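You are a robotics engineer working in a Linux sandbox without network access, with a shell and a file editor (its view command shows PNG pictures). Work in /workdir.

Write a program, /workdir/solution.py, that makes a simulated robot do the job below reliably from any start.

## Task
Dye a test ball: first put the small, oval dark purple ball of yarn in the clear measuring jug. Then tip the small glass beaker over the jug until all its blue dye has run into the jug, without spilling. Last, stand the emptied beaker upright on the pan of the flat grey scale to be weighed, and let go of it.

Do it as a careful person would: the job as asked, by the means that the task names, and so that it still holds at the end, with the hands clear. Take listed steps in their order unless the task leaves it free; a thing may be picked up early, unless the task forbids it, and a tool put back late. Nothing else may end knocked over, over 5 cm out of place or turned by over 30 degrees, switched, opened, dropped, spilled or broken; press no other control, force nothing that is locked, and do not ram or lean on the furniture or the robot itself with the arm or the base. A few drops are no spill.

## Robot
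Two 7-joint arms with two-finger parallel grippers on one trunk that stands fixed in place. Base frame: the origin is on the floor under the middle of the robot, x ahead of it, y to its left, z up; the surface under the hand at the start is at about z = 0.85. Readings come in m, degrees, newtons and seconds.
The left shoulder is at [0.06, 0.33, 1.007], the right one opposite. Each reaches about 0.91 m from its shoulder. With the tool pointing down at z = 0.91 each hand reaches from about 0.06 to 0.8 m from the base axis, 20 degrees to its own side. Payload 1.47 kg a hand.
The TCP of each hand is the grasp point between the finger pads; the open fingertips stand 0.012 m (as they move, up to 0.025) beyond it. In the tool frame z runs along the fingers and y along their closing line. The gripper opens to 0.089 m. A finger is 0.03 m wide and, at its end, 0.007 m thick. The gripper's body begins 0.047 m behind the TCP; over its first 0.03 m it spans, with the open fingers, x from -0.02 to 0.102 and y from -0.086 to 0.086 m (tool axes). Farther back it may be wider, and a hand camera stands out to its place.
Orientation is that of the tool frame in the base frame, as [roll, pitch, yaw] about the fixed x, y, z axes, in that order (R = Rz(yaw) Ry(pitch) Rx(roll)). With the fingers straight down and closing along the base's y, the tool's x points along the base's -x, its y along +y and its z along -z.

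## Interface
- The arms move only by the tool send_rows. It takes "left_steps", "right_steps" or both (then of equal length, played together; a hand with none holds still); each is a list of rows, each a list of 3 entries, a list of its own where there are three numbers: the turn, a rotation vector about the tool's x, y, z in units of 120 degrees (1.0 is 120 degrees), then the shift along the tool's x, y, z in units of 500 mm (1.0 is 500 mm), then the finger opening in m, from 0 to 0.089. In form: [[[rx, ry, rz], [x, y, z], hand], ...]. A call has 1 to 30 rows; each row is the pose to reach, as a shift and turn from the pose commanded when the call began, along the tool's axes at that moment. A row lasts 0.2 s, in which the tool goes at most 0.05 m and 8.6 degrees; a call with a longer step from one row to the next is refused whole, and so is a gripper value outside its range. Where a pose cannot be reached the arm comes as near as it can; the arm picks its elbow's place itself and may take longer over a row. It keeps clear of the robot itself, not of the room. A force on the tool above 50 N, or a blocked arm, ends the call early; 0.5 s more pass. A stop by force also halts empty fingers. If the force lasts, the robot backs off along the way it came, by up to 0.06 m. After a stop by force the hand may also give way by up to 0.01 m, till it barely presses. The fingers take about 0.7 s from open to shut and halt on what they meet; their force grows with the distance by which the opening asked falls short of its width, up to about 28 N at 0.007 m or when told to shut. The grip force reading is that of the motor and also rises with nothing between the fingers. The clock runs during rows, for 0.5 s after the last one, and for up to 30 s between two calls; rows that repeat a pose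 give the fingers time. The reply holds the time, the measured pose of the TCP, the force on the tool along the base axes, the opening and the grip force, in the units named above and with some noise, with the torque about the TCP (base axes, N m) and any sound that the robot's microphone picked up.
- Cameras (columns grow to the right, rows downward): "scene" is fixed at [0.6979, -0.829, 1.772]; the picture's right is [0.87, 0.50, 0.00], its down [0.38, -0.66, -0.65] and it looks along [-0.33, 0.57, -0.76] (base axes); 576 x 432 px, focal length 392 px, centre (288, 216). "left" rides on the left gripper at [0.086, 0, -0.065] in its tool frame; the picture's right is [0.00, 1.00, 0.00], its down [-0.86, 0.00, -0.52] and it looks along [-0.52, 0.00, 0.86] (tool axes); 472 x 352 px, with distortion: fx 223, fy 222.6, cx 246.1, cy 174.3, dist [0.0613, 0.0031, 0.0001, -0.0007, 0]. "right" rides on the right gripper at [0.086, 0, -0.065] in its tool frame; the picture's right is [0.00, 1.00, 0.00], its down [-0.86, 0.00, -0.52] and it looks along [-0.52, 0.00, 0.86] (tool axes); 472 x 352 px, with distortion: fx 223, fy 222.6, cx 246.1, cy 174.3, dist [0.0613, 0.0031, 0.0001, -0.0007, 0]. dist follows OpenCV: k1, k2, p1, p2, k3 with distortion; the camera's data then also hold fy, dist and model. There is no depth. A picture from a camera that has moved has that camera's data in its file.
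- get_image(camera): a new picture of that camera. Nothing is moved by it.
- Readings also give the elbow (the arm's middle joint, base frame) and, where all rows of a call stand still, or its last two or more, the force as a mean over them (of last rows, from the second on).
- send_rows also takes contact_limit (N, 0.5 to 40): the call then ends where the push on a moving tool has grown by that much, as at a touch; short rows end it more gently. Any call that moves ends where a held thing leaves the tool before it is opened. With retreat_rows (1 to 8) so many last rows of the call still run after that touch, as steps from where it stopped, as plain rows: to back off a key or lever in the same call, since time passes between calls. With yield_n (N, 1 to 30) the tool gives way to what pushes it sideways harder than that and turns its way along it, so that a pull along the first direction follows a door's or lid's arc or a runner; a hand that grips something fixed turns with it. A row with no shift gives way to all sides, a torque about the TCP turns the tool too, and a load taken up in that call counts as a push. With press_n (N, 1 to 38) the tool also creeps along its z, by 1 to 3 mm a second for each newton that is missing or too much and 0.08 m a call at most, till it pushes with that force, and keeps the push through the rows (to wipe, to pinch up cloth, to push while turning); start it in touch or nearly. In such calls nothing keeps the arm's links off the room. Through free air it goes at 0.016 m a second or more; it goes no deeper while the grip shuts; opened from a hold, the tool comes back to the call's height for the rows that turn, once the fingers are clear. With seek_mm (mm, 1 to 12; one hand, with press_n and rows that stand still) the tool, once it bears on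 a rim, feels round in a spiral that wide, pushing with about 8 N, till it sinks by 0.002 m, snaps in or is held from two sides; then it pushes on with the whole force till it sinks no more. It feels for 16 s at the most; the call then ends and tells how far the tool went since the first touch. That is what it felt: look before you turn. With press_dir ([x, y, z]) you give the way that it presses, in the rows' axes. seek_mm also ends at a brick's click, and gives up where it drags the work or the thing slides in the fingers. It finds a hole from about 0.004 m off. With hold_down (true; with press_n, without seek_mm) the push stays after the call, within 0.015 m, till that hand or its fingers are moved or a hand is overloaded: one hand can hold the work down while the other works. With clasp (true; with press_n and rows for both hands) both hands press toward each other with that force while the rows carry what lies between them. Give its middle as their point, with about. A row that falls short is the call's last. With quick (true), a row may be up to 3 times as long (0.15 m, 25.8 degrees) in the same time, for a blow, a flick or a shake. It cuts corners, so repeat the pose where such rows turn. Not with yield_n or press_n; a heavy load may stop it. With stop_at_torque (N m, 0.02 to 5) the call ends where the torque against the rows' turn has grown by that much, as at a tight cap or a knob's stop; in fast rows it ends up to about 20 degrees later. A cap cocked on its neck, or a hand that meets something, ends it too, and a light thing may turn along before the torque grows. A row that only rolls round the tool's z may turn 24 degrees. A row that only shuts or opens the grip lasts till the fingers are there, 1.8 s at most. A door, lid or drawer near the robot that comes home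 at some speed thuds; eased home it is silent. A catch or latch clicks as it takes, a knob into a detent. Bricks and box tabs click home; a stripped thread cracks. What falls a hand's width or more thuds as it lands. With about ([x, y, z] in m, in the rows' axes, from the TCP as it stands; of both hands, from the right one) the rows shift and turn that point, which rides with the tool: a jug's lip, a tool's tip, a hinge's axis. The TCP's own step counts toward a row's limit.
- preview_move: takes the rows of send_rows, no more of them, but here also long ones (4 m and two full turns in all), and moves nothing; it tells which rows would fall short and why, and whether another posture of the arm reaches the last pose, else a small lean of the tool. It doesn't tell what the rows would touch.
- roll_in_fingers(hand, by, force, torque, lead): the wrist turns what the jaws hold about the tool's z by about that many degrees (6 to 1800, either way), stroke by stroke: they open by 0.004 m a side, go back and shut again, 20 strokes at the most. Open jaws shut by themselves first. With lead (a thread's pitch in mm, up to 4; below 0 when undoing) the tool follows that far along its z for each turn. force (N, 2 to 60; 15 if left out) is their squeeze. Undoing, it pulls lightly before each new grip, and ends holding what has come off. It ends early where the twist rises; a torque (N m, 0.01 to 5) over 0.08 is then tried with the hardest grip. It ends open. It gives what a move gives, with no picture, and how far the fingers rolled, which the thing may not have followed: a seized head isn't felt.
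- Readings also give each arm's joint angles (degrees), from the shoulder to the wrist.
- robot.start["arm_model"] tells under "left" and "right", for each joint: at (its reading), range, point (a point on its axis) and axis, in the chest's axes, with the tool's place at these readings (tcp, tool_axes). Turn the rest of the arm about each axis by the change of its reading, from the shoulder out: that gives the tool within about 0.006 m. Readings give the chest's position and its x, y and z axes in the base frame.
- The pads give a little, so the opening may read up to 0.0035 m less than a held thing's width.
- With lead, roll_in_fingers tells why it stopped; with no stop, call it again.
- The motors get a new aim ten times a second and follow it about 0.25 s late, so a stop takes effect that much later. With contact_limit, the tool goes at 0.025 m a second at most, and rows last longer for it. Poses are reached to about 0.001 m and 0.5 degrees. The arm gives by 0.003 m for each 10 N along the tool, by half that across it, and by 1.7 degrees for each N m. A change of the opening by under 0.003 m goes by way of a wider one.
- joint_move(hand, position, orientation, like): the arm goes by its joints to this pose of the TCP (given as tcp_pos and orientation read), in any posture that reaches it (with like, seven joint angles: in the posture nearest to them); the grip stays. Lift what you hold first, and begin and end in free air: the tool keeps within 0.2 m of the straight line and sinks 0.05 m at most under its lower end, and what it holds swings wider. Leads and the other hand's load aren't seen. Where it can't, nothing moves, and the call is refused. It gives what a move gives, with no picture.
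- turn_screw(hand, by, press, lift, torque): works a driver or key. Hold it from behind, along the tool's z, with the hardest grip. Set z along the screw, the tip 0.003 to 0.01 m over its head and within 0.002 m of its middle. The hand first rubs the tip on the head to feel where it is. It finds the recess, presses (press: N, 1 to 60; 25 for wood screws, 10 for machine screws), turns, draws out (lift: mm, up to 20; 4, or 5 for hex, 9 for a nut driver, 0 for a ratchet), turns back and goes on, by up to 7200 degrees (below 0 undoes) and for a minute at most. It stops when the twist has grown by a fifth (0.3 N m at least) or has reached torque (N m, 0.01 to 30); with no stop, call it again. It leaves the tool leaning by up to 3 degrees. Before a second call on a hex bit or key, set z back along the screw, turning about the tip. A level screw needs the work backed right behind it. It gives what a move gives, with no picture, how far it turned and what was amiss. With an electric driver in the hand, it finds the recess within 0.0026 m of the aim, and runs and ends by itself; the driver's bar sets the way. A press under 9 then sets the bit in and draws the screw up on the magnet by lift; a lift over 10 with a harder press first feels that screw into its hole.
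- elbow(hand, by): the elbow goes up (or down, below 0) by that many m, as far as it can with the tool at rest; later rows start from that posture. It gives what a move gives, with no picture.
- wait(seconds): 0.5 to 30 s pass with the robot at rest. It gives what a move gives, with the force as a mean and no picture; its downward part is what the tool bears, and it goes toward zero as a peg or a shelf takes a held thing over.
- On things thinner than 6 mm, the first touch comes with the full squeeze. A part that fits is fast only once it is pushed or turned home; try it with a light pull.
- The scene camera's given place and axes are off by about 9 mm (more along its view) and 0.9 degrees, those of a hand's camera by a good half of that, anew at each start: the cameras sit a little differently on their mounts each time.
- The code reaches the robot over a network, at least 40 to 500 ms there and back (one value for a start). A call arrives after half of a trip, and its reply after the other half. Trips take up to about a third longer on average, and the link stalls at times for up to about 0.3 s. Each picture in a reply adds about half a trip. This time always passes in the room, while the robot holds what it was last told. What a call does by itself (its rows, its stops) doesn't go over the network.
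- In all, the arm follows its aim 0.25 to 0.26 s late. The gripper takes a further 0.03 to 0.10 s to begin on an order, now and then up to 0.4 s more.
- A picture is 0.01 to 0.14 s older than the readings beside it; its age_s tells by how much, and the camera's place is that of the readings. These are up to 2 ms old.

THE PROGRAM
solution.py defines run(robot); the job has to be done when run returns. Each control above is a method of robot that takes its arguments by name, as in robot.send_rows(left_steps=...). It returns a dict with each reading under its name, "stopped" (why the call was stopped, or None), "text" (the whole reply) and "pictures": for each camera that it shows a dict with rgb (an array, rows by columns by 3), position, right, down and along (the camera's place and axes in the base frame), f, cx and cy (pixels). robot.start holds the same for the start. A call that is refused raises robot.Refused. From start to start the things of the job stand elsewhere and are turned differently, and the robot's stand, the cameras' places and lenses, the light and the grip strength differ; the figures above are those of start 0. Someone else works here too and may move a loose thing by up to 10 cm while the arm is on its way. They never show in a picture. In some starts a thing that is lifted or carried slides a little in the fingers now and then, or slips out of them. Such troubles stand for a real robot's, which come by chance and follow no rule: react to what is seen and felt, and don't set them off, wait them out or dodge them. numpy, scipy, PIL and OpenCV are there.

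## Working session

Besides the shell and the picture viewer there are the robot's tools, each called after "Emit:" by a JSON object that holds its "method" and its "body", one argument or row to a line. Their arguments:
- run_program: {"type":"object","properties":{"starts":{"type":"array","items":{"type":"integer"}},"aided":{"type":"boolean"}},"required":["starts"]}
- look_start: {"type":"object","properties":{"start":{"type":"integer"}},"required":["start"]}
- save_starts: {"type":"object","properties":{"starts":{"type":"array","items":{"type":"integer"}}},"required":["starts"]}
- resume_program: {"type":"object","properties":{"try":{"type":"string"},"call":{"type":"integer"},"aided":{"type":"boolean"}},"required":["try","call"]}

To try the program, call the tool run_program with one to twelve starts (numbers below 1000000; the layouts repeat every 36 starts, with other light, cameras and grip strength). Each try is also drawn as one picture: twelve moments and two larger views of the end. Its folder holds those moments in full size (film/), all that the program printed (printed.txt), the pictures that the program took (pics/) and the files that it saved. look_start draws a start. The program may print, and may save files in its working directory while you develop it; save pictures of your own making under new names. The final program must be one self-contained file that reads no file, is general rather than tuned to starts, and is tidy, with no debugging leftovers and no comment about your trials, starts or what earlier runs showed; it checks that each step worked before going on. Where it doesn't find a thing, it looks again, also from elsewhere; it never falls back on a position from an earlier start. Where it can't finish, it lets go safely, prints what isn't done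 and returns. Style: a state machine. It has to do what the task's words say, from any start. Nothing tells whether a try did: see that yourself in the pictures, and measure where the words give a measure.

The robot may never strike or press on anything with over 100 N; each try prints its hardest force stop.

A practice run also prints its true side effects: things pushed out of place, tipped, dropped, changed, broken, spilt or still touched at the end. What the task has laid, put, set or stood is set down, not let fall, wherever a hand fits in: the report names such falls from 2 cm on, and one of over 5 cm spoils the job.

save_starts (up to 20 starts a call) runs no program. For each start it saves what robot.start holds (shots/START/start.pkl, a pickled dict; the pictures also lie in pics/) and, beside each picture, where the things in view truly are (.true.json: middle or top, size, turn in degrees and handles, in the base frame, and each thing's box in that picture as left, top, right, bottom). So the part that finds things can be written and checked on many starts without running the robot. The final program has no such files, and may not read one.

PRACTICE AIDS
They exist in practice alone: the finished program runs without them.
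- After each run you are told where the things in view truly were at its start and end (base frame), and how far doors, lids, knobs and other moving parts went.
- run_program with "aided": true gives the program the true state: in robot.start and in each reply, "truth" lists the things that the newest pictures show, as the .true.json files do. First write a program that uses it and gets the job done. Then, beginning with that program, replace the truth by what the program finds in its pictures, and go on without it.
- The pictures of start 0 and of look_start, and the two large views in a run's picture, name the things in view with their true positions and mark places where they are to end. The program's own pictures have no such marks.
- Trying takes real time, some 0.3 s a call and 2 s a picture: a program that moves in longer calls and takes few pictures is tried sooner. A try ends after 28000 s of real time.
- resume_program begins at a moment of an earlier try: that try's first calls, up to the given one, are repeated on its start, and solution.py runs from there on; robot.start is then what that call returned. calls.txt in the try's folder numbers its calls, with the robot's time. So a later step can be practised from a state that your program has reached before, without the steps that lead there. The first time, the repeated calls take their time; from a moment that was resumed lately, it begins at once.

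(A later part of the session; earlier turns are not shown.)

View /workdir/v/o.png

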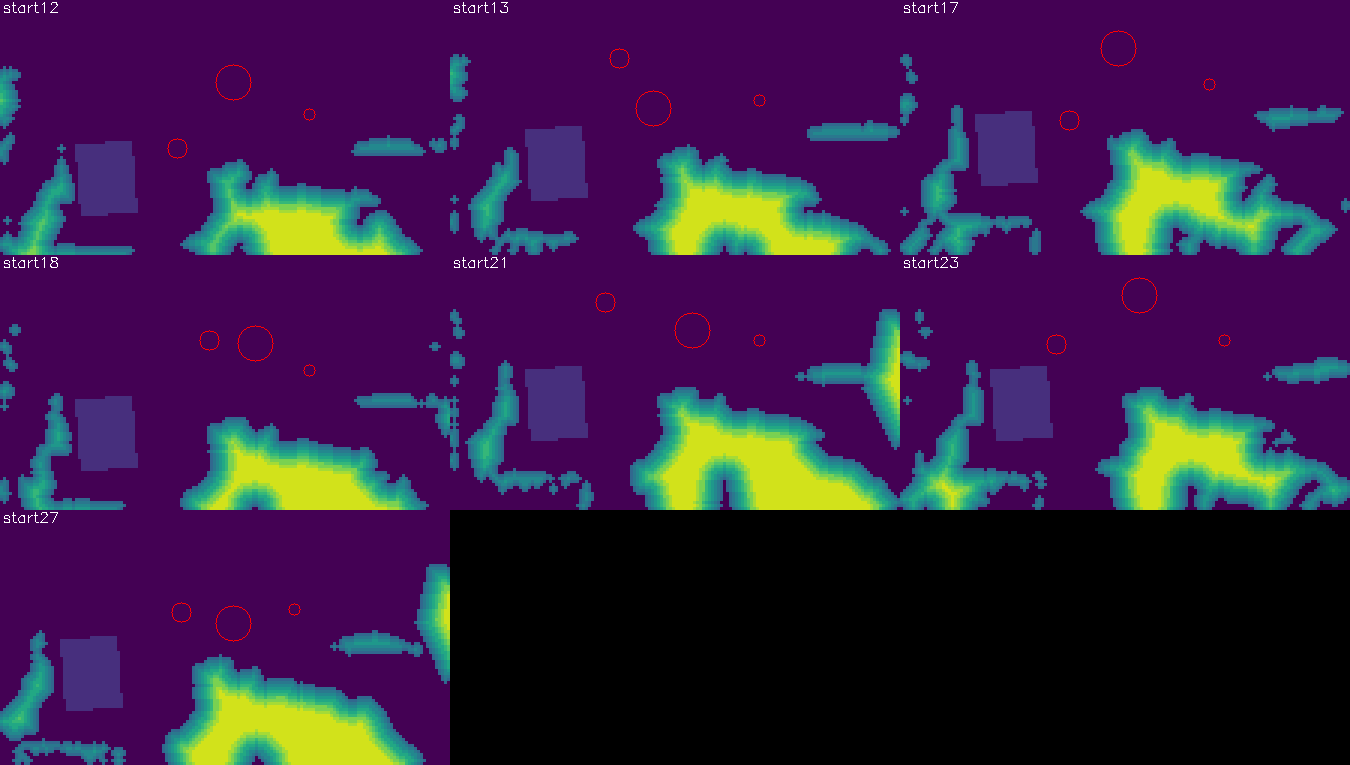

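```bash
cd /workdir && ls && cat build.sh && wc -l src/*.py && cat src/a_head.py src/b_view.py
```

```text
build.sh
cam.py
clean.py
ev.py
exp2.py
k1.py
k2.py
kin.py
lg.py
lib0.py
mont.py
pics
runs
shots
show.py
sim.py
solution.py
src
start0
t1.py
t10.py
t11.py
t12.py
t13.py
t2.py
t3.py
t4.py
t5.py
t6.py
t7.py
t8.py
t9.py
v
z1.py
z2.py
z3.py
z4.py
#!/bin/bash
cd /workdir; cat src/a_head.py src/b_view.py src/c_find.py src/d_arm.py src/e_job.py > clean.py
if [ "$1" = clean ]; then cp clean.py solution.py; else cat clean.py src/z_debug.py > solution.py; fi
python3 -c "import solution"
  104 src/a_head.py
  137 src/b_view.py
  194 src/c_find.py
  265 src/d_arm.py
  490 src/e_job.py
   74 src/z_debug.py
 1264 total
"""Dye a test ball: ball into the jug, dye into the jug, beaker onto the scale.

The left hand moves the ball and then watches the jug; the right hand moves the
beaker.  Lengths are in metres and angles in degrees, in the base frame.
"""
from dataclasses import dataclass
from enum import Enum
from functools import cached_property
from itertools import combinations

import cv2
import numpy as np
from scipy import ndimage
from scipy.optimize import least_squares
from scipy.spatial.transform import Rotation

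HANDS = ("left", "right")
CAMERAS = HANDS + ("scene",)
UP = np.array([0.0, 0.0, 1.0])

# The table, and the part of it that the arms can reach.
TABLE = 0.85
AREA_LOW, AREA_HIGH = np.array([0.10, -0.75]), np.array([0.95, 0.75])
OWN_STAND = 0.27    # nearer than this, the pictures show the robot's stand beside the table

# Sizes of the things.
BALL_RADIUS, BALL_LENGTH = 0.0195, 0.067
JUG_HEIGHT, JUG_RADIUS, JUG_FOOT_RADIUS = 0.145, 0.0595, 0.049
JUG_SPOUT_REACH, JUG_HANDLE_REACH = 0.071, 0.101
JUG_TOP = TABLE + JUG_HEIGHT
BEAKER_HEIGHT, BEAKER_RADIUS = 0.095, 0.035
DYE_RADIUS, DYE_FLOOR, DYE_LEVEL = 0.0338, 0.001, 0.044
SCALE_LENGTH, SCALE_WIDTH, SCALE_CORNER, SCALE_TOP = 0.22, 0.171, 0.018, TABLE + 0.018
PAN_OFFSET, DISPLAY_OFFSET = 0.018, -0.085


# ---------------------------------------------------------------- geometry

def rotation(vector):
    """The rotation matrix of a rotation vector."""
    return cv2.Rodrigues(np.radians(np.asarray(vector, float)))[0]


def rotation_vector(matrix):
    """The rotation vector of a turn of less than 180 degrees."""
    sine = (matrix - matrix.T)[[2, 0, 1], [1, 2, 0]] / 2
    size = np.linalg.norm(sine)
    return sine * np.degrees(np.arctan2(size, (np.trace(matrix) - 1) / 2)) / max(size, 1e-12)


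def heading(angle):
    """The level unit vector (or vectors) at this angle from the base's x."""
    angle = np.radians(angle)
    return np.stack([np.cos(angle), np.sin(angle), np.zeros_like(angle)], -1)


def bearing(vector):
    return np.degrees(np.arctan2(vector[1], vector[0]))


def at_height(point, z):
    return np.array([point[0], point[1], z])


def apart(a, b):
    """The level distance between two points."""
    return np.hypot(a[0] - b[0], a[1] - b[1])


def circle(radius, z=0.0, count=36):
    return radius * heading(np.arange(count) * 360 / count) + z * UP


def table_grid(cell, z=TABLE):
    """Points over the reachable area; rows run along x and columns along y."""
    x, y = (np.arange(low, high, cell) for low, high in zip(AREA_LOW, AREA_HIGH))
    return np.stack(np.broadcast_arrays(x[:, None], y[None, :], z), -1).astype(np.float32)


def lattice(*axes):
    """Every combination of the given values, one to a row."""
    return np.stack(np.meshgrid(*axes, indexing="ij"), -1).reshape(-1, len(axes))


def climb(score, start, steps):
    """The values near `start` that score best, and their score; `score` rates many rows of values at once."""
    for shrink in (1, 1, 2, 4):
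        rows = start + lattice(*[np.array([0, -step, step]) / shrink for step in steps])
        scores = score(rows)
        start = rows[scores.argmax()]
    return start, scores.max()


@dataclass
class Place:
    """Where a thing rests, how it is turned, and how clearly that turn showed."""
    foot: np.ndarray
    yaw: float = 0.0
    yaw_clarity: float = 0.0

    def put(self, points):
        """Points given in the thing's own axes, in the base frame."""
        return self.foot + np.asarray(points) @ rotation(self.yaw * UP).T


# ---------------------------------------------------------------- pictures

class Camera:
    """What has been learnt about one camera; all its views share it."""

    def __init__(self):
        self.mount = np.zeros(6)    # its shift and turn from the given pose, in its own axes
        self.wood = None            # the colour in which it shows the table


class View:
    """A picture with its camera's geometry, in log colours relative to the table's wood."""

    def __init__(self, camera, picture):
        self.camera = camera
        self.given_place = np.array(picture["position"], float)
        self.given_axes = np.array([picture["right"], picture["down"], picture["along"]], float).T
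        self.focal = np.array([picture["f"], picture.get("fy", picture["f"])])
        self.centre = np.array([picture["cx"], picture["cy"]]) - 0.5
        self.k1, self.k2 = picture.get("dist", (0, 0))[:2]
        self.rgb = np.asarray(picture["rgb"], np.float32)
        red, green, blue = np.log(self.rgb + 6).transpose(2, 0, 1)
        colour = np.dstack([(red + green + blue) / 3, red - green, blue - green])
        if camera.wood is None:
            samples, seen = self.sample(cv2.blur(colour, (3, 3)), table_grid(0.01))
            warmth = (samples[..., 1] - samples[..., 2])[seen]
            camera.wood = np.median(samples[seen][warmth > np.percentile(warmth, 80) - 0.15], axis=0)
        self.light, self.red, self.blue = cv2.split(cv2.GaussianBlur(colour - camera.wood, (0, 0), 0.9))
        self.bare = (abs(self.red) < 0.07) & (abs(self.blue) < 0.1) & (self.light > -0.9) & (self.light < 0.45)

    @property
    def place(self):
        return self.given_place + self.given_axes @ self.camera.mount[:3]

    @property
    def axes(self):
        return self.given_axes @ rotation(self.camera.mount[3:])

    def stretch(self, flat):
        square = np.minimum((flat ** 2).sum(-1, keepdims=True), 9.0)
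        return 1 + self.k1 * square + self.k2 * square ** 2

    def project(self, points):
        local = (points - self.place) @ self.axes
        flat = local[..., :2] / np.maximum(local[..., 2:], 1e-4)
        return flat * self.stretch(flat) * self.focal + self.centre

    def pixel_size(self, point):
        """How long a pixel is at this point."""
        return max((point - self.place) @ self.axes[:, 2], 0.02) / self.focal[0]

    def locate(self, pixels, z):
        """The points at height z that these pixels show."""
        flat = bent = (np.asarray(pixels, float) - self.centre) / self.focal
        for _ in range(6):
            flat = bent / self.stretch(flat)
        rays = np.concatenate([flat, np.ones_like(flat[..., :1])], -1) @ self.axes.T
        return self.place + rays * (z - self.place[2]) / np.minimum(rays[..., 2:], -1e-3)

    def sample(self, image, points):
        """An image's values at points of the room (a 2-d array of them), and which of them are in the picture."""
        pixels = np.clip(self.project(points), -9, 9999).astype(np.float32)
        seen = ((pixels >= 0) & (pixels <= np.array(image.shape[1::-1]) - 1)).all(-1)
        return cv2.remap(np.asarray(image, np.float32), pixels, None, cv2.INTER_LINEAR), seen

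    @cached_property
    def edges(self):
        """The edge at each pixel, as the cosine and sine of twice its angle, shortened where it is faint."""
        image = cv2.GaussianBlur(np.log(self.rgb + 20), (0, 0), 1.0)
        along = (cv2.Sobel(image, -1, 0, 1) - 1j * cv2.Sobel(image, -1, 1, 0)) / 8
        doubled, power = (along ** 2).mean(-1), (abs(along) ** 2).mean(-1)
        smooth = cv2.GaussianBlur(np.dstack([doubled.real, doubled.imag, power]), (0, 0), 0.6)
        return smooth[..., :2] / (smooth[..., 2:] + 0.02 ** 2)

    def shows(self, lines):
        """For each row of the lines (arrays of rows of points), how well edges run along it, from -1 to 1."""
        agreement = []
        for line in lines:
            pixels = self.project(line)
            steps = np.diff(pixels, axis=1)
            middles = np.clip(pixels[:, 1:] - steps / 2, -9, 9999).astype(np.float32)
            edges = cv2.remap(self.edges, middles, None, cv2.INTER_LINEAR)
            doubled = 2 * np.arctan2(steps[..., 1], steps[..., 0])
            agreement.append(edges[..., 0] * np.cos(doubled) + edges[..., 1] * np.sin(doubled))
        return np.hstack(agreement).mean(1)


def grain(view, cell):
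    """The wood's grain as seen from straight above, and where it is clear of other things."""
    grid = table_grid(cell)
    light, seen = view.sample(view.light, grid)
    wood = ndimage.binary_closing(view.sample(view.bare, grid)[0] > 0.5, iterations=2)
    bare = ndimage.binary_erosion(wood & seen, iterations=2).astype(np.float32)
    shade = cv2.GaussianBlur(light * bare, (0, 0), 5) / (cv2.GaussianBlur(bare, (0, 0), 5) + 1e-3)
    return cv2.GaussianBlur((light - shade) * bare, (0, 0), 1.0), bare


def match_grain(first, second, cell, search, half=14):
    """Pairs of table points at which two grain maps show the same spot."""
    (image_a, bare_a), (image_b, bare_b) = first, second
    rim = half + search
    usable = np.pad(cv2.blur(bare_a * bare_b, (2 * half + 1,) * 2)[rim:-rim, rim:-rim] > 0.9, rim)
    corners = cv2.goodFeaturesToTrack(image_a, 40, 0.02, 12, mask=usable.astype(np.uint8), blockSize=9)
    pairs = []
    for col, row in [] if corners is None else corners[:, 0].astype(int):
        patch = image_a[row - half:row + half + 1, col - half:col + half + 1]
        around = image_b[row - rim:row + rim + 1, col - rim:col + rim + 1]
        fit = cv2.matchTemplate(around, patch, cv2.TM_CCOEFF_NORMED)
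        i, j = np.unravel_index(fit.argmax(), fit.shape)
        if fit[i, j] > 0.65 and 0 < i < 2 * search and 0 < j < 2 * search:
            fine = [(a - c) / (2 * (a - 2 * b + c) - 1e-9) for a, b, c in (fit[i - 1:i + 2, j], fit[i, j - 1:j + 2])]
            pairs.append([(row, col), (row + i - search + fine[0], col + j - search + fine[1])])
    level = np.reshape(pairs, (-1, 2, 2)) * cell + AREA_LOW
    return np.concatenate([level, np.full_like(level[..., :1], TABLE)], -1)


def calibrate(views, cameras, cell=0.002):
    """Set the cameras' mount errors so that all views agree on the table's grain."""
    spread = np.tile([0.005, 0.005, 0.01, 0.6, 0.6, 0.6], len(cameras))

    def misfit(scaled):
        for camera, mount in zip(cameras, (scaled * spread).reshape(-1, 6)):
            camera.mount = mount
        gaps = [(a.locate(in_a, TABLE) - b.locate(in_b, TABLE))[:, :2].ravel() for a, b, in_a, in_b in matches]
        gaps = np.concatenate(gaps) / noise
        return np.concatenate([np.sign(gaps) * np.sqrt(np.log1p(gaps ** 2)), scaled])

    for search, noise in ((26, 0.004), (5, 0.001)):
        maps = [grain(view, cell) for view in views]
        matches = []
        for (a, map_a), (b, map_b) in combinations(zip(views, maps), 2):
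            pairs = match_grain(map_a, map_b, cell, search)
            matches.append((a, b, a.project(pairs[:, 0]), b.project(pairs[:, 1])))
        result = least_squares(misfit, np.concatenate([camera.mount for camera in cameras]) / spread, max_nfev=40)
        misfit(result.x)
```

```bash
cd /workdir && cat src/c_find.py
```

```text
# ---------------------------------------------------------------- finding things

def ball_shape():
    along = np.linspace(-0.5, 0.5, 13)
    rings = [circle(BALL_RADIUS * np.sqrt(1 - (t / 0.6) ** 2), t * BALL_LENGTH, 20) for t in along]
    return np.concatenate(rings)[:, ::-1] + BALL_RADIUS * UP


def scale_shape():
    corner = circle(SCALE_CORNER, count=32)
    inner = np.array([SCALE_LENGTH, SCALE_WIDTH, 0]) / 2 - SCALE_CORNER
    return corner + np.sign(corner) * inner + (SCALE_TOP - TABLE) * UP


BALL_SHAPE, SCALE_SHAPE = ball_shape(), scale_shape()
DYE_SHAPE = np.concatenate([circle(DYE_RADIUS, DYE_FLOOR), circle(DYE_RADIUS, DYE_LEVEL)])
COMPASS = circle(1.0, count=24)[:, :2]


def purple(view, least=0.27):
    return (view.blue + 1.3 * view.red > least) & (view.blue > 0.2) & (view.red > -0.13) & (view.red < 0.2)


def dye_blue(view, darkest=-2.0):
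    """Vivid blue, with the paler and the shaded blue round it."""
    bluish = (view.red < 0.0) & (view.blue > 0.42) & (view.blue + view.light > darkest)
    return ndimage.binary_propagation(bluish & (view.blue > 0.7), mask=bluish)


def pale_grey(view):
    return (abs(view.red + 0.18) < 0.1) & (abs(view.blue - 0.25) < 0.14) & (view.light > 0.15)


def outlines(mask, least_area=25):
    """The outline pixels of each patch of a mask."""
    mask = cv2.morphologyEx(mask.astype(np.uint8), cv2.MORPH_CLOSE, np.ones((3, 3), np.uint8))
    mask = cv2.morphologyEx(mask, cv2.MORPH_OPEN, cv2.getStructuringElement(cv2.MORPH_CROSS, (3, 3)))
    found = cv2.findContours(mask, cv2.RETR_EXTERNAL, cv2.CHAIN_APPROX_NONE)[0]
    return [outline[:, 0] for outline in found if cv2.contourArea(outline) >= least_area]


def extents(pixels):
    """How far a set of pixels reaches in each direction of the picture."""
    return (pixels @ COMPASS.T).max(0)


def fit_patches(view, mask, shape, tolerance):
    """Yield (doubt, place) for each patch of the mask whose outline is that of the shape resting on the table."""
    for outline in outlines(mask):
        cut_off = (outline == 0).any() or (outline == np.array(mask.shape[::-1]) - 1).any()
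        level = view.locate(outline, TABLE + shape[:, 2].mean())[:, :2]
        middle = view.locate(outline.mean(0), TABLE + shape[:, 2].mean())[:2]
        if cut_off or (middle < AREA_LOW).any() or (middle > AREA_HIGH).any():
            continue
        size = view.pixel_size(at_height(middle, TABLE))

        def misfit(pose):
            drawn = view.project(Place(at_height(pose, TABLE), pose[2]).put(shape))
            return extents(drawn) - extents(outline) - 0.4

        start = [*middle, bearing(np.linalg.eigh(np.cov(level.T))[1][:, 1])]
        if np.abs(misfit(start)).mean() * size > 0.02:
            continue
        fit = least_squares(misfit, start, x_scale=[0.01, 0.01, 20], loss="soft_l1")
        error = np.sqrt(np.mean(fit.fun ** 2)) * size
        if error < tolerance and cv2.contourArea(outline) > 0.8 * cv2.contourArea(cv2.convexHull(outline)):
            yield error + size, Place(at_height(fit.x, TABLE), fit.x[2])


def surest(sightings):
    return min(sightings, key=lambda sighting: sighting[0], default=(None, None))[1]


def find_ball(views):
    return surest(found for view in views for found in fit_patches(view, purple(view), BALL_SHAPE, 0.003))


def find_beaker(views):
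    """The full beaker by its dye, with the shaded side or, where dark blue yarn adjoins that, without it."""
    return surest(found for view in views for darkest in (-2.0, 0.3)
                  for found in fit_patches(view, dye_blue(view, darkest), DYE_SHAPE, 0.003))


def find_scale(views):
    """The scale, turned so that its own x runs from the display to the pan."""
    display = np.linspace([DISPLAY_OFFSET, -0.025, 0], [DISPLAY_OFFSET, 0.025, 0], 20) + (SCALE_TOP - TABLE) * UP
    sightings = []
    for view in views:
        for doubt, place in fit_patches(view, pale_grey(view), SCALE_SHAPE, 0.006):
            ends = (place, Place(place.foot, place.yaw + 180))
            green = [-view.sample(view.red + view.blue, end.put(display)[None])[0].mean() for end in ends]
            sightings.append((doubt, ends[np.argmax(green)]))
    return surest(sightings)


@dataclass
class Vessel:
    """A clear vessel, which shows only by its edges."""
    foot_radius: float
    rim_radius: float
    height: float

    def edges(self, eyes):
        """Its rim, the near side of its foot and its two flanks, as seen from each of these points; in its own axes."""
        front = bearing(eyes.T)[:, None]
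        flare = self.rim_radius - self.foot_radius
        level_radius = self.foot_radius + flare * eyes[:, 2] / self.height
        flank = np.degrees(np.arccos(np.clip(level_radius / (np.hypot(*eyes.T[:2]) + 1e-6), -1, 1)))[:, None]
        rise = np.linspace(0, 1, 13)[:, None]
        rim = self.rim_radius * heading(np.linspace(0, 360, 37))[None] + self.height * UP
        foot = self.foot_radius * heading(front + np.linspace(-80, 80, 13))
        return [rim, foot] + [heading(front + side * flank) * (self.foot_radius + flare * rise) + self.height * rise * UP
                              for side in (-1, 1)]

    def clarity(self, views, feet):
        """How clearly the views show it standing at each of these points: above 1 leaves no doubt."""
        shown = [view.shows([feet[:, None] + edge for edge in self.edges(view.place - feet)]) for view in views]
        return np.linalg.norm(np.maximum(np.array(shown) - 0.2, 0), axis=0) / 0.35

    def find(self, views, feet):
        """Where it stands, at or near one of these points, or None."""
        if not len(feet):
            return None
        clarity = np.concatenate([self.clarity(views, part) for part in np.array_split(feet, len(feet) // 2000 + 1)])
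        foot, best = max((climb(lambda rows: self.clarity(views, rows), start, (0.002, 0.002, 0))
                          for start in feet[np.argsort(-clarity)[:3]]), key=lambda found: found[1])
        return foot if best > 1 else None


JUG = Vessel(JUG_FOOT_RADIUS, JUG_RADIUS, JUG_HEIGHT)
BEAKER = Vessel(BEAKER_RADIUS - 0.001, BEAKER_RADIUS, BEAKER_HEIGHT)


def turned_jug(views, foot):
    """The jug at this point, turned so that its own x runs along the handle and away from the spout."""
    from_spout = np.linspace(-30, 30, 13)
    radius = JUG_RADIUS + (JUG_SPOUT_REACH - JUG_RADIUS) * np.exp(-(from_spout / 19) ** 2)
    spout = radius[:, None] * heading(180 + from_spout) + JUG_HEIGHT * UP
    bow = np.array([(0.061, 0, 0.135), (0.072, 0, 0.135), (0.083, 0, 0.134), (0.094, 0, 0.127),
                    (0.099, 0, 0.112), (0.099, 0, 0.09), (0.098, 0, 0.07), (0.098, 0, 0.05)])
    lines = [spout] + [ndimage.zoom(bow, (2, 1), order=1) + [0, side, 0] for side in (-0.0105, 0.0105)]
    yaws = np.arange(0, 360, 2.0)
    turned = [np.array([Place(foot, yaw).put(line) for yaw in yaws]) for line in lines]
    clarity = sum(np.maximum(view.shows(turned), 0) ** 2 for view in views)
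    return Place(foot, yaws[clarity.argmax()], clarity.max() - np.percentile(clarity, 90))


def find_jug(views):
    """The jug by its edges, among the places where something veils the wood from every view."""
    grid = table_grid(0.004)
    bare = [np.mean([view.sample(view.bare, grid + z * UP)[0] for z in (0.02, 0.05, 0.08, 0.11)], 0) for view in views]
    foot = JUG.find(views, grid[np.max(bare, 0) < 0.6])
    return None if foot is None else turned_jug(views, foot)


def over_scale(points, scale, margin=0.0):
    offsets = abs((points - scale.foot) @ rotation(scale.yaw * UP))[..., :2]
    return (offsets < [SCALE_LENGTH / 2 + margin, SCALE_WIDTH / 2 + margin]).all(-1)


def find_empty_beaker(views, near, scale):
    """The empty beaker by its edges, standing on the table or the scale near this point."""
    steps = np.arange(-0.18, 0.18, 0.003)
    feet = at_height(near, TABLE) + lattice(steps, steps, [0.0])
    feet[over_scale(feet, scale), 2] = SCALE_TOP
    foot = BEAKER.find(views, feet)
    return None if foot is None else Place(foot)


def scale_has_left(views, scale):
    """Whether bare wood shows where the scale was, which tells even when an arm hides most of it."""
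    top = scale.put(lattice(np.linspace(-0.09, 0.09, 10), np.linspace(-0.07, 0.07, 8), [SCALE_TOP - TABLE]))
    return any(view.sample(view.bare, top[None])[0].mean() > 0.12 for view in views)


def share_in_jug(view, mask, jug, height):
    """How much of the jug's inside, at this height, the mask covers."""
    return view.sample(mask, jug.put([circle(radius, height) for radius in (0.01, 0.02, 0.03, 0.04)]))[0].mean()


def clutter_distances(views, things, cell=0.01):
    """A grid over the table of the distance to whatever else lies on it: all that hides the wood from every view."""
    grid = table_grid(cell)
    hidden = grid[..., 0] > OWN_STAND
    for view in views:
        smooth = cv2.blur(abs(view.light - cv2.blur(view.light, (7, 7))), (9, 9)) < 0.06
        hidden &= view.sample(cv2.blur(view.bare * 1.0, (5, 5)) * smooth, grid)[0] < 0.7
    for name, reach in (("ball", 0.055), ("beaker", 0.065), ("jug", 0.11)):
        hidden &= np.linalg.norm(grid - things[name].foot, axis=-1) > reach
    hidden = ndimage.binary_fill_holes(ndimage.binary_opening(hidden & ~over_scale(grid, things["scale"], 0.025)))
    height = np.minimum(0.04 + ndimage.distance_transform_edt(hidden) * cell, 0.14) * hidden
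    height[over_scale(grid, things["scale"], cell)] = SCALE_TOP - TABLE
    return ndimage.distance_transform_edt(np.arange(0, 0.3, cell) >= height[..., None]) * cell
```

```bash
cd /workdir && cat src/d_arm.py src/z_debug.py
```

```text
# ---------------------------------------------------------------- arms
#
# A hand's pose is a "station": x, y, z, azimuth, pitch, lean.  The fingers point
# along the azimuth and down by the pitch (90 is straight down), with the camera
# trailing.  The azimuth is not wrapped, so it also tells how the wrist is wound.

OPEN, SHUT = 0.089, 0.0
GRIP_PITCH = 40.0                       # the pitch at which a held beaker is upright
TRAVEL = JUG_TOP + 0.11                 # hands and loads cross the table at this height
BRISK, GENTLE, SLOW, CREEP = (0.04, 7.0), (0.022, 5.0), (0.008, 4.0), (0.003, 1.0)     # metres and degrees a row
MAST = (-0.09, 0.0, 0.03, 2.0)           # the post between the arms: x, y, radius, top
FINGERS_DOWN = np.diag([-1.0, 1.0, -1.0])
GRIP_TO_TOOL = rotation([0, GRIP_PITCH - 90, 0]) @ FINGERS_DOWN


class Trouble(Exception):
    """A step did not go as planned."""


def station(point, azimuth, pitch=90.0, lean=0.0):
    return np.array([*point, azimuth, pitch, lean], float)


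def shifted_by(pose, shift):
    return station(pose[:3] + shift, *pose[3:])


def raised_to(pose, z):
    return station(at_height(pose, z), *pose[3:])


def grip_axes(pose):
    """Axes that ride with the hand and are ahead, left and up when it holds a beaker upright."""
    return rotation(pose[3] * UP) @ rotation([-pose[5], pose[4] - GRIP_PITCH, 0])


def tool_axes(pose):
    return grip_axes(pose) @ GRIP_TO_TOOL


def sweep(start, stations, pace):
    """One station a row, through the given ones, easing in and out of each leg."""
    path = []
    for goal in stations:
        change = goal - start
        length = max(np.linalg.norm(change[:3]) / pace[0], np.linalg.norm(change[3:]) / pace[1])
        if length > 0.01:
            rows = np.arange(int(np.ceil(length)) + 2)
            done = np.cumsum(np.minimum(np.minimum(rows, rows[::-1]) + 1, 3))
            path += [start + change * part for part in done / done[-1]]
        start = goal
    return path


def hand_spheres(opening):
    """The hand as spheres in the tool frame: x, y, z, radius."""
    side = np.array([[0, opening / 2 + 0.002, 0.008, 0.016], [0, opening / 2 + 0.004, -0.015, 0.016],
                     [0, opening / 2 + 0.022, -0.04, 0.012], [0, 0.04 + 0.39 * opening, -0.035 - 0.31 * opening, 0.014],
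                     [0, 0.025, -0.07, 0.032], [0, 0.02, -0.105, 0.036]])
    middle = [[0, 0, -0.145, 0.045], [0, 0, -0.19, 0.045], [0, 0, -0.24, 0.055],
              [-0.038, 0, -0.095, 0.027], [0.09, 0, -0.075, 0.024], [0.06, 0, -0.1, 0.012]]
    return np.concatenate([side, side * [1, -1, 1, 1], middle])


def placed(spheres, origin, axes):
    return np.column_stack([origin + spheres[:, :3] @ axes.T, spheres[:, 3]])


def gap_to_posts(spheres, posts):
    """The least gap between spheres and upright cylinders (x, y, radius, top)."""
    posts = np.array(posts)
    aside = np.linalg.norm(spheres[:, None, :2] - posts[:, :2], axis=-1) - posts[:, 2]
    above = spheres[:, None, 2] - posts[:, 3]
    return (np.hypot(np.maximum(aside, 0), np.maximum(above, 0)) - spheres[:, 3:]).min()


class Hand:
    """One arm: its kinematics, the station last commanded, and its moves."""

    def __init__(self, robot, name, readings):
        self.robot, self.name, self.readings = robot, name, readings
        model = robot.start["arm_model"][name]
        chest, axes = np.array(readings["chest position"]), np.array(readings["chest axes"])
        self.rest, self.limits = np.array(model["at"]), np.array(model["range"])
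        self.points, self.axes = chest + np.array(model["point"]) @ axes, np.array(model["axis"]) @ axes
        self.tcp, self.tool = chest + np.array(model["tcp"]) @ axes, (np.array(model["tool_axes"]) @ axes).T
        self.shoulder = self.points[0]
        self.opening = OPEN
        self.at = self.measured(180 + self.rest[6] * self.axes[6, 2])

    def read(self, what):
        return np.array(self.readings[f"{self.name}_{what}"])

    def measured(self, near_azimuth=None):
        """The station that the readings show."""
        near_azimuth = self.at[3] if near_azimuth is None else near_azimuth
        roll, pitch, yaw = self.read("orientation")
        axes = rotation(yaw * UP) @ rotation([0, pitch, 0]) @ rotation([roll, 0, 0]) @ GRIP_TO_TOOL.T
        swing = np.cross(axes[2], UP)
        swing *= np.degrees(np.arctan2(np.linalg.norm(swing), axes[2, 2])) / max(np.linalg.norm(swing), 1e-9)
        azimuth = bearing((axes @ rotation(-swing))[:, 0])
        azimuth += 360 * round((near_azimuth - azimuth) / 360)
        return station(self.read("tcp_pos"), azimuth, GRIP_PITCH + swing[1], -swing[0])

    def facing(self, point, turn):
        """The azimuth that is turned so far from the line from the shoulder; at 180 the wrist is unwound."""
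        return bearing(point - self.shoulder) + turn

    def forward(self, joints):
        """The tool's place and axes, and each joint's point and axis."""
        turn, shift, points, axes = np.eye(3), np.zeros(3), [], []
        for point, axis, angle in zip(self.points, self.axes, joints - self.rest):
            points.append(turn @ point + shift)
            axes.append(turn @ axis)
            turn = turn @ rotation(axis * angle)
            shift = points[-1] - turn @ point
        return turn @ self.tcp + shift, turn @ self.tool, np.array(points), np.array(axes)

    def postures(self, path):
        """The joint angles by which the arm follows a path with the least motion, or None if it can't."""
        joints, postures = self.read("joint angles"), []
        for pose in path:
            wanted = tool_axes(pose)
            for _ in range(4):
                tcp, tool, points, axes = self.forward(joints)
                error = np.concatenate([pose[:3] - tcp, 0.3 * np.radians(rotation_vector(wanted @ tool.T))])
                slopes = np.vstack([np.cross(axes, tcp - points).T, 0.3 * axes.T])
                joints = joints + np.degrees(slopes.T @ np.linalg.solve(slopes @ slopes.T + 1e-5 * np.eye(6), error))
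                if np.linalg.norm(error) < 0.003:
                    break
            else:
                return None
            if self.play(joints) < 0:
                return None
            postures.append(joints)
        return np.array(postures)

    def play(self, joints):
        """How far the nearest joint is from its end, counting a stretched elbow as one."""
        return min((joints - self.limits[:, 0]).min(), (self.limits[:, 1] - joints).min(), joints[..., 3].min() - 25)

    def spheres(self, joints):
        """The arm's links and the hand as spheres in the base frame."""
        tcp, tool, points, _ = self.forward(joints)
        links = np.concatenate([np.linspace(points[1], points[3], 4), np.linspace(points[3], points[4], 5)[1:]])
        return np.column_stack([links, np.full(len(links), 0.07)]), placed(hand_spheres(self.opening), tcp, tool)

    def rows(self, path):
        """A path as the robot's rows; a turn that goes on past 180 degrees keeps its direction."""
        axes, turn, rows = tool_axes(self.at), np.zeros(3), []
        for pose in path:
            last, turn = turn, rotation_vector(axes.T @ tool_axes(pose))
            if np.linalg.norm(turn - last) > 180:
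                turn *= 1 - 360 / np.linalg.norm(turn)
            rows.append([(turn / 120).tolist(), ((pose - self.at)[:3] @ axes / 0.5).tolist(), self.opening])
        return {f"{self.name}_steps": rows}

    def reaches(self, path):
        """Whether the robot itself says that it can follow the path."""
        picks = [self.at, *path][::-(len(path) // 30 + 1)][::-1]
        return "fall short" not in self.robot.preview_move(**self.rows(picks))["text"]

    def send(self, path, **options):
        """Follow the path; return why the hand did not get to its end, or None."""
        while path:
            turned = np.cumsum(np.linalg.norm(np.diff([self.at, *path[:30]], axis=0)[:, 3:], axis=1))
            part, path = path[:np.sum(turned < 170)], path[np.sum(turned < 170):]
            reply = self.robot.send_rows(**self.rows(part), **options)
            self.readings.update(reply)
            reached = self.measured((self.at[3] + part[-1][3]) / 2)
            short = np.linalg.norm((reached - part[-1])[:3]) > 0.008 or np.abs(reached - part[-1])[3:].max() > 4
            if reply["stopped"] or short:
                self.at = reached
                return reply["stopped"] or "it fell short"
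            self.at = part[-1]
        return None

    def follow(self, path, **options):
        stopped = self.send(path, **options)
        if stopped:
            raise Trouble(f"the {self.name} hand's move ended early: {stopped}")

    def move(self, *stations, pace=BRISK, **options):
        self.follow(sweep(self.at, stations, pace), **options)

    def rise(self, pace=GENTLE):
        self.move(raised_to(self.at, max(self.at[2], TRAVEL)), pace=pace)

    def grip(self, opening):
        self.opening = min(float(opening), OPEN)
        self.follow([self.at] * 2)

    def holds(self, narrowest, widest):
        return self.opening == SHUT and narrowest < self.read("grip_width") < widest

    def load(self, seconds=1.0):
        """The weight that the hand bears, in newtons."""
        self.readings.update(self.robot.wait(seconds=seconds))
        return -self.read("mean force")[2]

    def route(self, goal, pace=BRISK, via=()):
        """A path that rises, crosses the table above the things on it, and sinks to the goal."""
        ends = [raised_to(pose, max(pose[2], TRAVEL)) for pose in (self.at, goal)]
        return sweep(self.at, [ends[0], *via, ends[1], goal], pace)


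# ---------------------------------------------------------------- the beaker in the hand

GRIP_HEIGHT, GRIP_SETBACK = 0.071, 0.004    # the TCP above the beaker's foot, and short of its axis
POUR_TILT, POUR_STEP = 120.0, 4.0           # brisk enough that the dye doesn't creep down the outside
DRY_ROWS = 10                               # no dye runs out during so many rows of the pour
DRAIN_SECONDS = 3.0
POUR_GAP, LIP_SETBACK = 0.018, 0.015        # the room left over the jug's rim, and the lip short of its middle
BEAKER_SHAPE = np.concatenate([circle(BEAKER_RADIUS), circle(BEAKER_RADIUS + 0.002, BEAKER_HEIGHT)])


@dataclass
class Hold:
    """How the beaker sits in the fingers: its foot ahead of and below the TCP, and its tilt about their line."""
    ahead: float = GRIP_SETBACK
    below: float = GRIP_HEIGHT
    tilt: float = 0.0

    def put(self, points, pose):
        """Points given in the beaker's own axes, in the base frame, with the hand at this station."""
        turn = grip_axes(pose) @ rotation([0, self.tilt, 0])
        return pose[:3] + (np.asarray(points) + [self.ahead, 0, -self.below]) @ turn.T

    def upright_at(self, foot, azimuth):
        """The station that holds the beaker upright with its foot at this point."""
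        pose = station(np.zeros(3), azimuth, GRIP_PITCH - self.tilt)
        return shifted_by(pose, foot - self.put(np.zeros(3), pose))

    def pouring(self, jug, azimuth, side):
        """The path that tips the beaker, `side` degrees left of ahead, with its lip over the jug and all above the rim."""
        lip = BEAKER_RADIUS * heading(side) + BEAKER_HEIGHT * UP
        spot = jug.foot - LIP_SETBACK * heading(azimuth + side)
        path = []
        for tilt in np.arange(0, POUR_TILT + 1, POUR_STEP):
            ahead, left, _ = tilt * heading(side)
            pose = station(np.zeros(3), azimuth, GRIP_PITCH - self.tilt + ahead, left)
            hand = placed(hand_spheres(2 * BEAKER_RADIUS), pose[:3], tool_axes(pose))
            lowest = min(self.put(BEAKER_SHAPE, pose)[:, 2].min(), (hand[:, 2] - hand[:, 3]).min())
            path.append(shifted_by(pose, at_height(spot - self.put(lip, pose), JUG_TOP + POUR_GAP - lowest)))
        return path

    @property
    def secure(self):
        return self.below < GRIP_HEIGHT + 0.014 and abs(self.ahead) < 0.014 and abs(self.tilt) < 18


def find_hold(view, pose):
    """How the beaker sits in the hand at this station, from its edges in that hand's view; None if they don't show."""
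    def clarity(rows):
        feet = rows[:, :3] * [1, 1, -1]
        turns = grip_axes(pose) @ Rotation.from_euler("y", rows[:, 3:], degrees=True).as_matrix()
        edges = BEAKER.edges((view.place - pose[:3]) @ turns - feet)
        return view.shows([pose[:3] + (feet[:, None] + edge) @ turns.transpose(0, 2, 1) for edge in edges])

    rows = lattice(np.arange(-0.011, 0.022, 0.003), (-0.002, 0, 0.002), np.arange(0.056, 0.104, 0.0015),
                   np.arange(-27, 22, 3.0))
    fits = [climb(clarity, start, (0.0015, 0.001, 0.001, 1.5)) for start in rows[np.argsort(-clarity(rows))[:8]]]
    (ahead, _, below, tilt), best = max(fits, key=lambda fit: fit[1])
    return Hold(ahead, below, tilt) if best > 0.33 else None


# ======== debug harness
import pickle as _pk, time as _tm, traceback as _tb
_TRUE_JUG=False
_LOG=[]; _TXT=[]; _S={'state':'start','truth':{},'job':None,'t':0}
def _say(*a): _TXT.append('%6.1f %-13s '%(_S['t'],_S['state'])+' '.join(str(x) for x in a))
class _Proxy:
    def __init__(s,r):
        s.r=r; s.start=r.start; s.Refused=r.Refused; s.last=r.start; s.up(r.start)
        for c in CAMERAS: s.pic(c,r.start)
    def up(s,r):
        _S['t']=r.get('t',_S['t'])
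        for t in r.get('truth',[]): _S['truth'][t['name']]=t
    def pic(s,c,r):
        d=dict(r['pictures'][c]); d.update(cam=c,tag=_S['state'],t=_S['t'],state={k:v for k,v in s.last.items() if k not in('pictures','text','truth')},truth=dict(_S['truth']),fresh=[t['name'] for t in r.get('truth',[])])
        d['png']=cv2.imencode('.png',d.pop('rgb'))[1]
        _LOG.append(d)
    def get_image(s,camera):
        r=s.r.get_image(camera=camera); s.up(r); s.pic(camera,r)
        for t in r.get('truth',[]):
            if t['name'] in ('dye beaker','measuring jug','damson yarn ball','yarn scale'):
                c=np.array(t['centre']); held=t['name']=='dye beaker' and 0.06<s.last['right_grip_width']<0.08
                if held and camera=='right':
                    at=_S['job'].right.measured(); _say('TRUE hold',np.round((c+0.002*heading(t['yaw'])-0.0475*UP-at[:3])@rotation(at[3]*UP),4).tolist(),t['tilt'])
                o=_S.setdefault('was',{}).get(t['name'])
                if not held and (o is None or np.linalg.norm(o-c)>0.004):
                    _S['was'][t['name']]=c
                    if o is not None: _say('TRUE moved',t['name'],t['centre'],t['yaw'],t['tilt'])
        return r
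    def send_rows(s,**k):
        r=s.r.send_rows(**k); s.up(r); s.last=r
        for h in HANDS:
            if h+'_steps' in k: _say(h,len(k[h+'_steps']),r[h+'_tcp_pos'],np.round(r[h+'_joint angles']).astype(int).tolist(),'F',r[h+'_force'],'w',r[h+'_grip_width'],r[h+'_finger_force'])
        for l in r['text'].split('\n'):
            if not l.startswith(('left_','right_','chest','t:')) and 'joints allow' not in l: _say('!!',l[:140])
        return r
    def wait(s,**k):
        r=s.r.wait(**k); s.up(r); s.last=r; _say('wait',r['left_mean force'],r['right_mean force']); return r
    def preview_move(s,**k):
        r=s.r.preview_move(**k)
        if 'every row' not in r['text']: _say('!! preview',r['text'])
        return r
def _wrap(name,f):
    def g(*a,**k):
        t=_tm.process_time(); p=f(*a,**k)
        _say('find',name,'pic',len(_LOG)-1,None if p is None else (np.round(p.foot,4).tolist(),round(float(p.yaw)),round(float(p.yaw_clarity),2)) if isinstance(p,Place) else np.round([p.ahead,p.below,p.tilt],4).tolist(),'%.1fs'%(_tm.process_time()-t)); return p
    return g
def _true_jug(views,*a):
    t=_S['truth']['measuring jug']; return Place(at_height(np.array(t['centre'])-0.015*heading(t['yaw']),TABLE),t['yaw'])
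if _TRUE_JUG: FINDERS['jug']=_true_jug
for _n in FINDERS: FINDERS[_n]=_wrap(_n,FINDERS[_n])
find_hold=_wrap('hold',find_hold); find_empty_beaker=_wrap('empty',find_empty_beaker)
_sj=share_in_jug
def share_in_jug(*a):
    r=_sj(*a); _say('share %.2f'%r); return r
def _ws(n,f):
    def g(s):
        _S['state']=n; _S.setdefault('seq',[]).append(n); return f(s)
    return g
for _st in State:
    if _st is not State.END: setattr(Job,_st.value,_ws(_st.value,getattr(Job,_st.value)))
_ch=Job.choose
def _choose(s,hand,options,path_of,purpose):
    t=_tm.process_time(); o=_ch(s,hand,options,path_of,purpose)
    _say('choose',purpose,np.round(np.array(o,float),2).tolist(),'strain %.2f'%s.strain(hand,path_of(*o)),'%.1fs'%(_tm.process_time()-t)); return o
Job.choose=_choose
def run(robot):
    job=Job(_Proxy(robot))
    _S['job']=job
    try: job.run()
    except Exception: _say(_tb.format_exc()); print(_tb.format_exc()[-600:])
    _pk.dump(dict(pics=_LOG,mounts={n:(c.mount,c.wood) for n,c in job.cameras.items()},seq=_S.get('seq')),open('log.pkl','wb'))
    open('log.txt','w').write('\n'.join(_TXT)+'\n')
```

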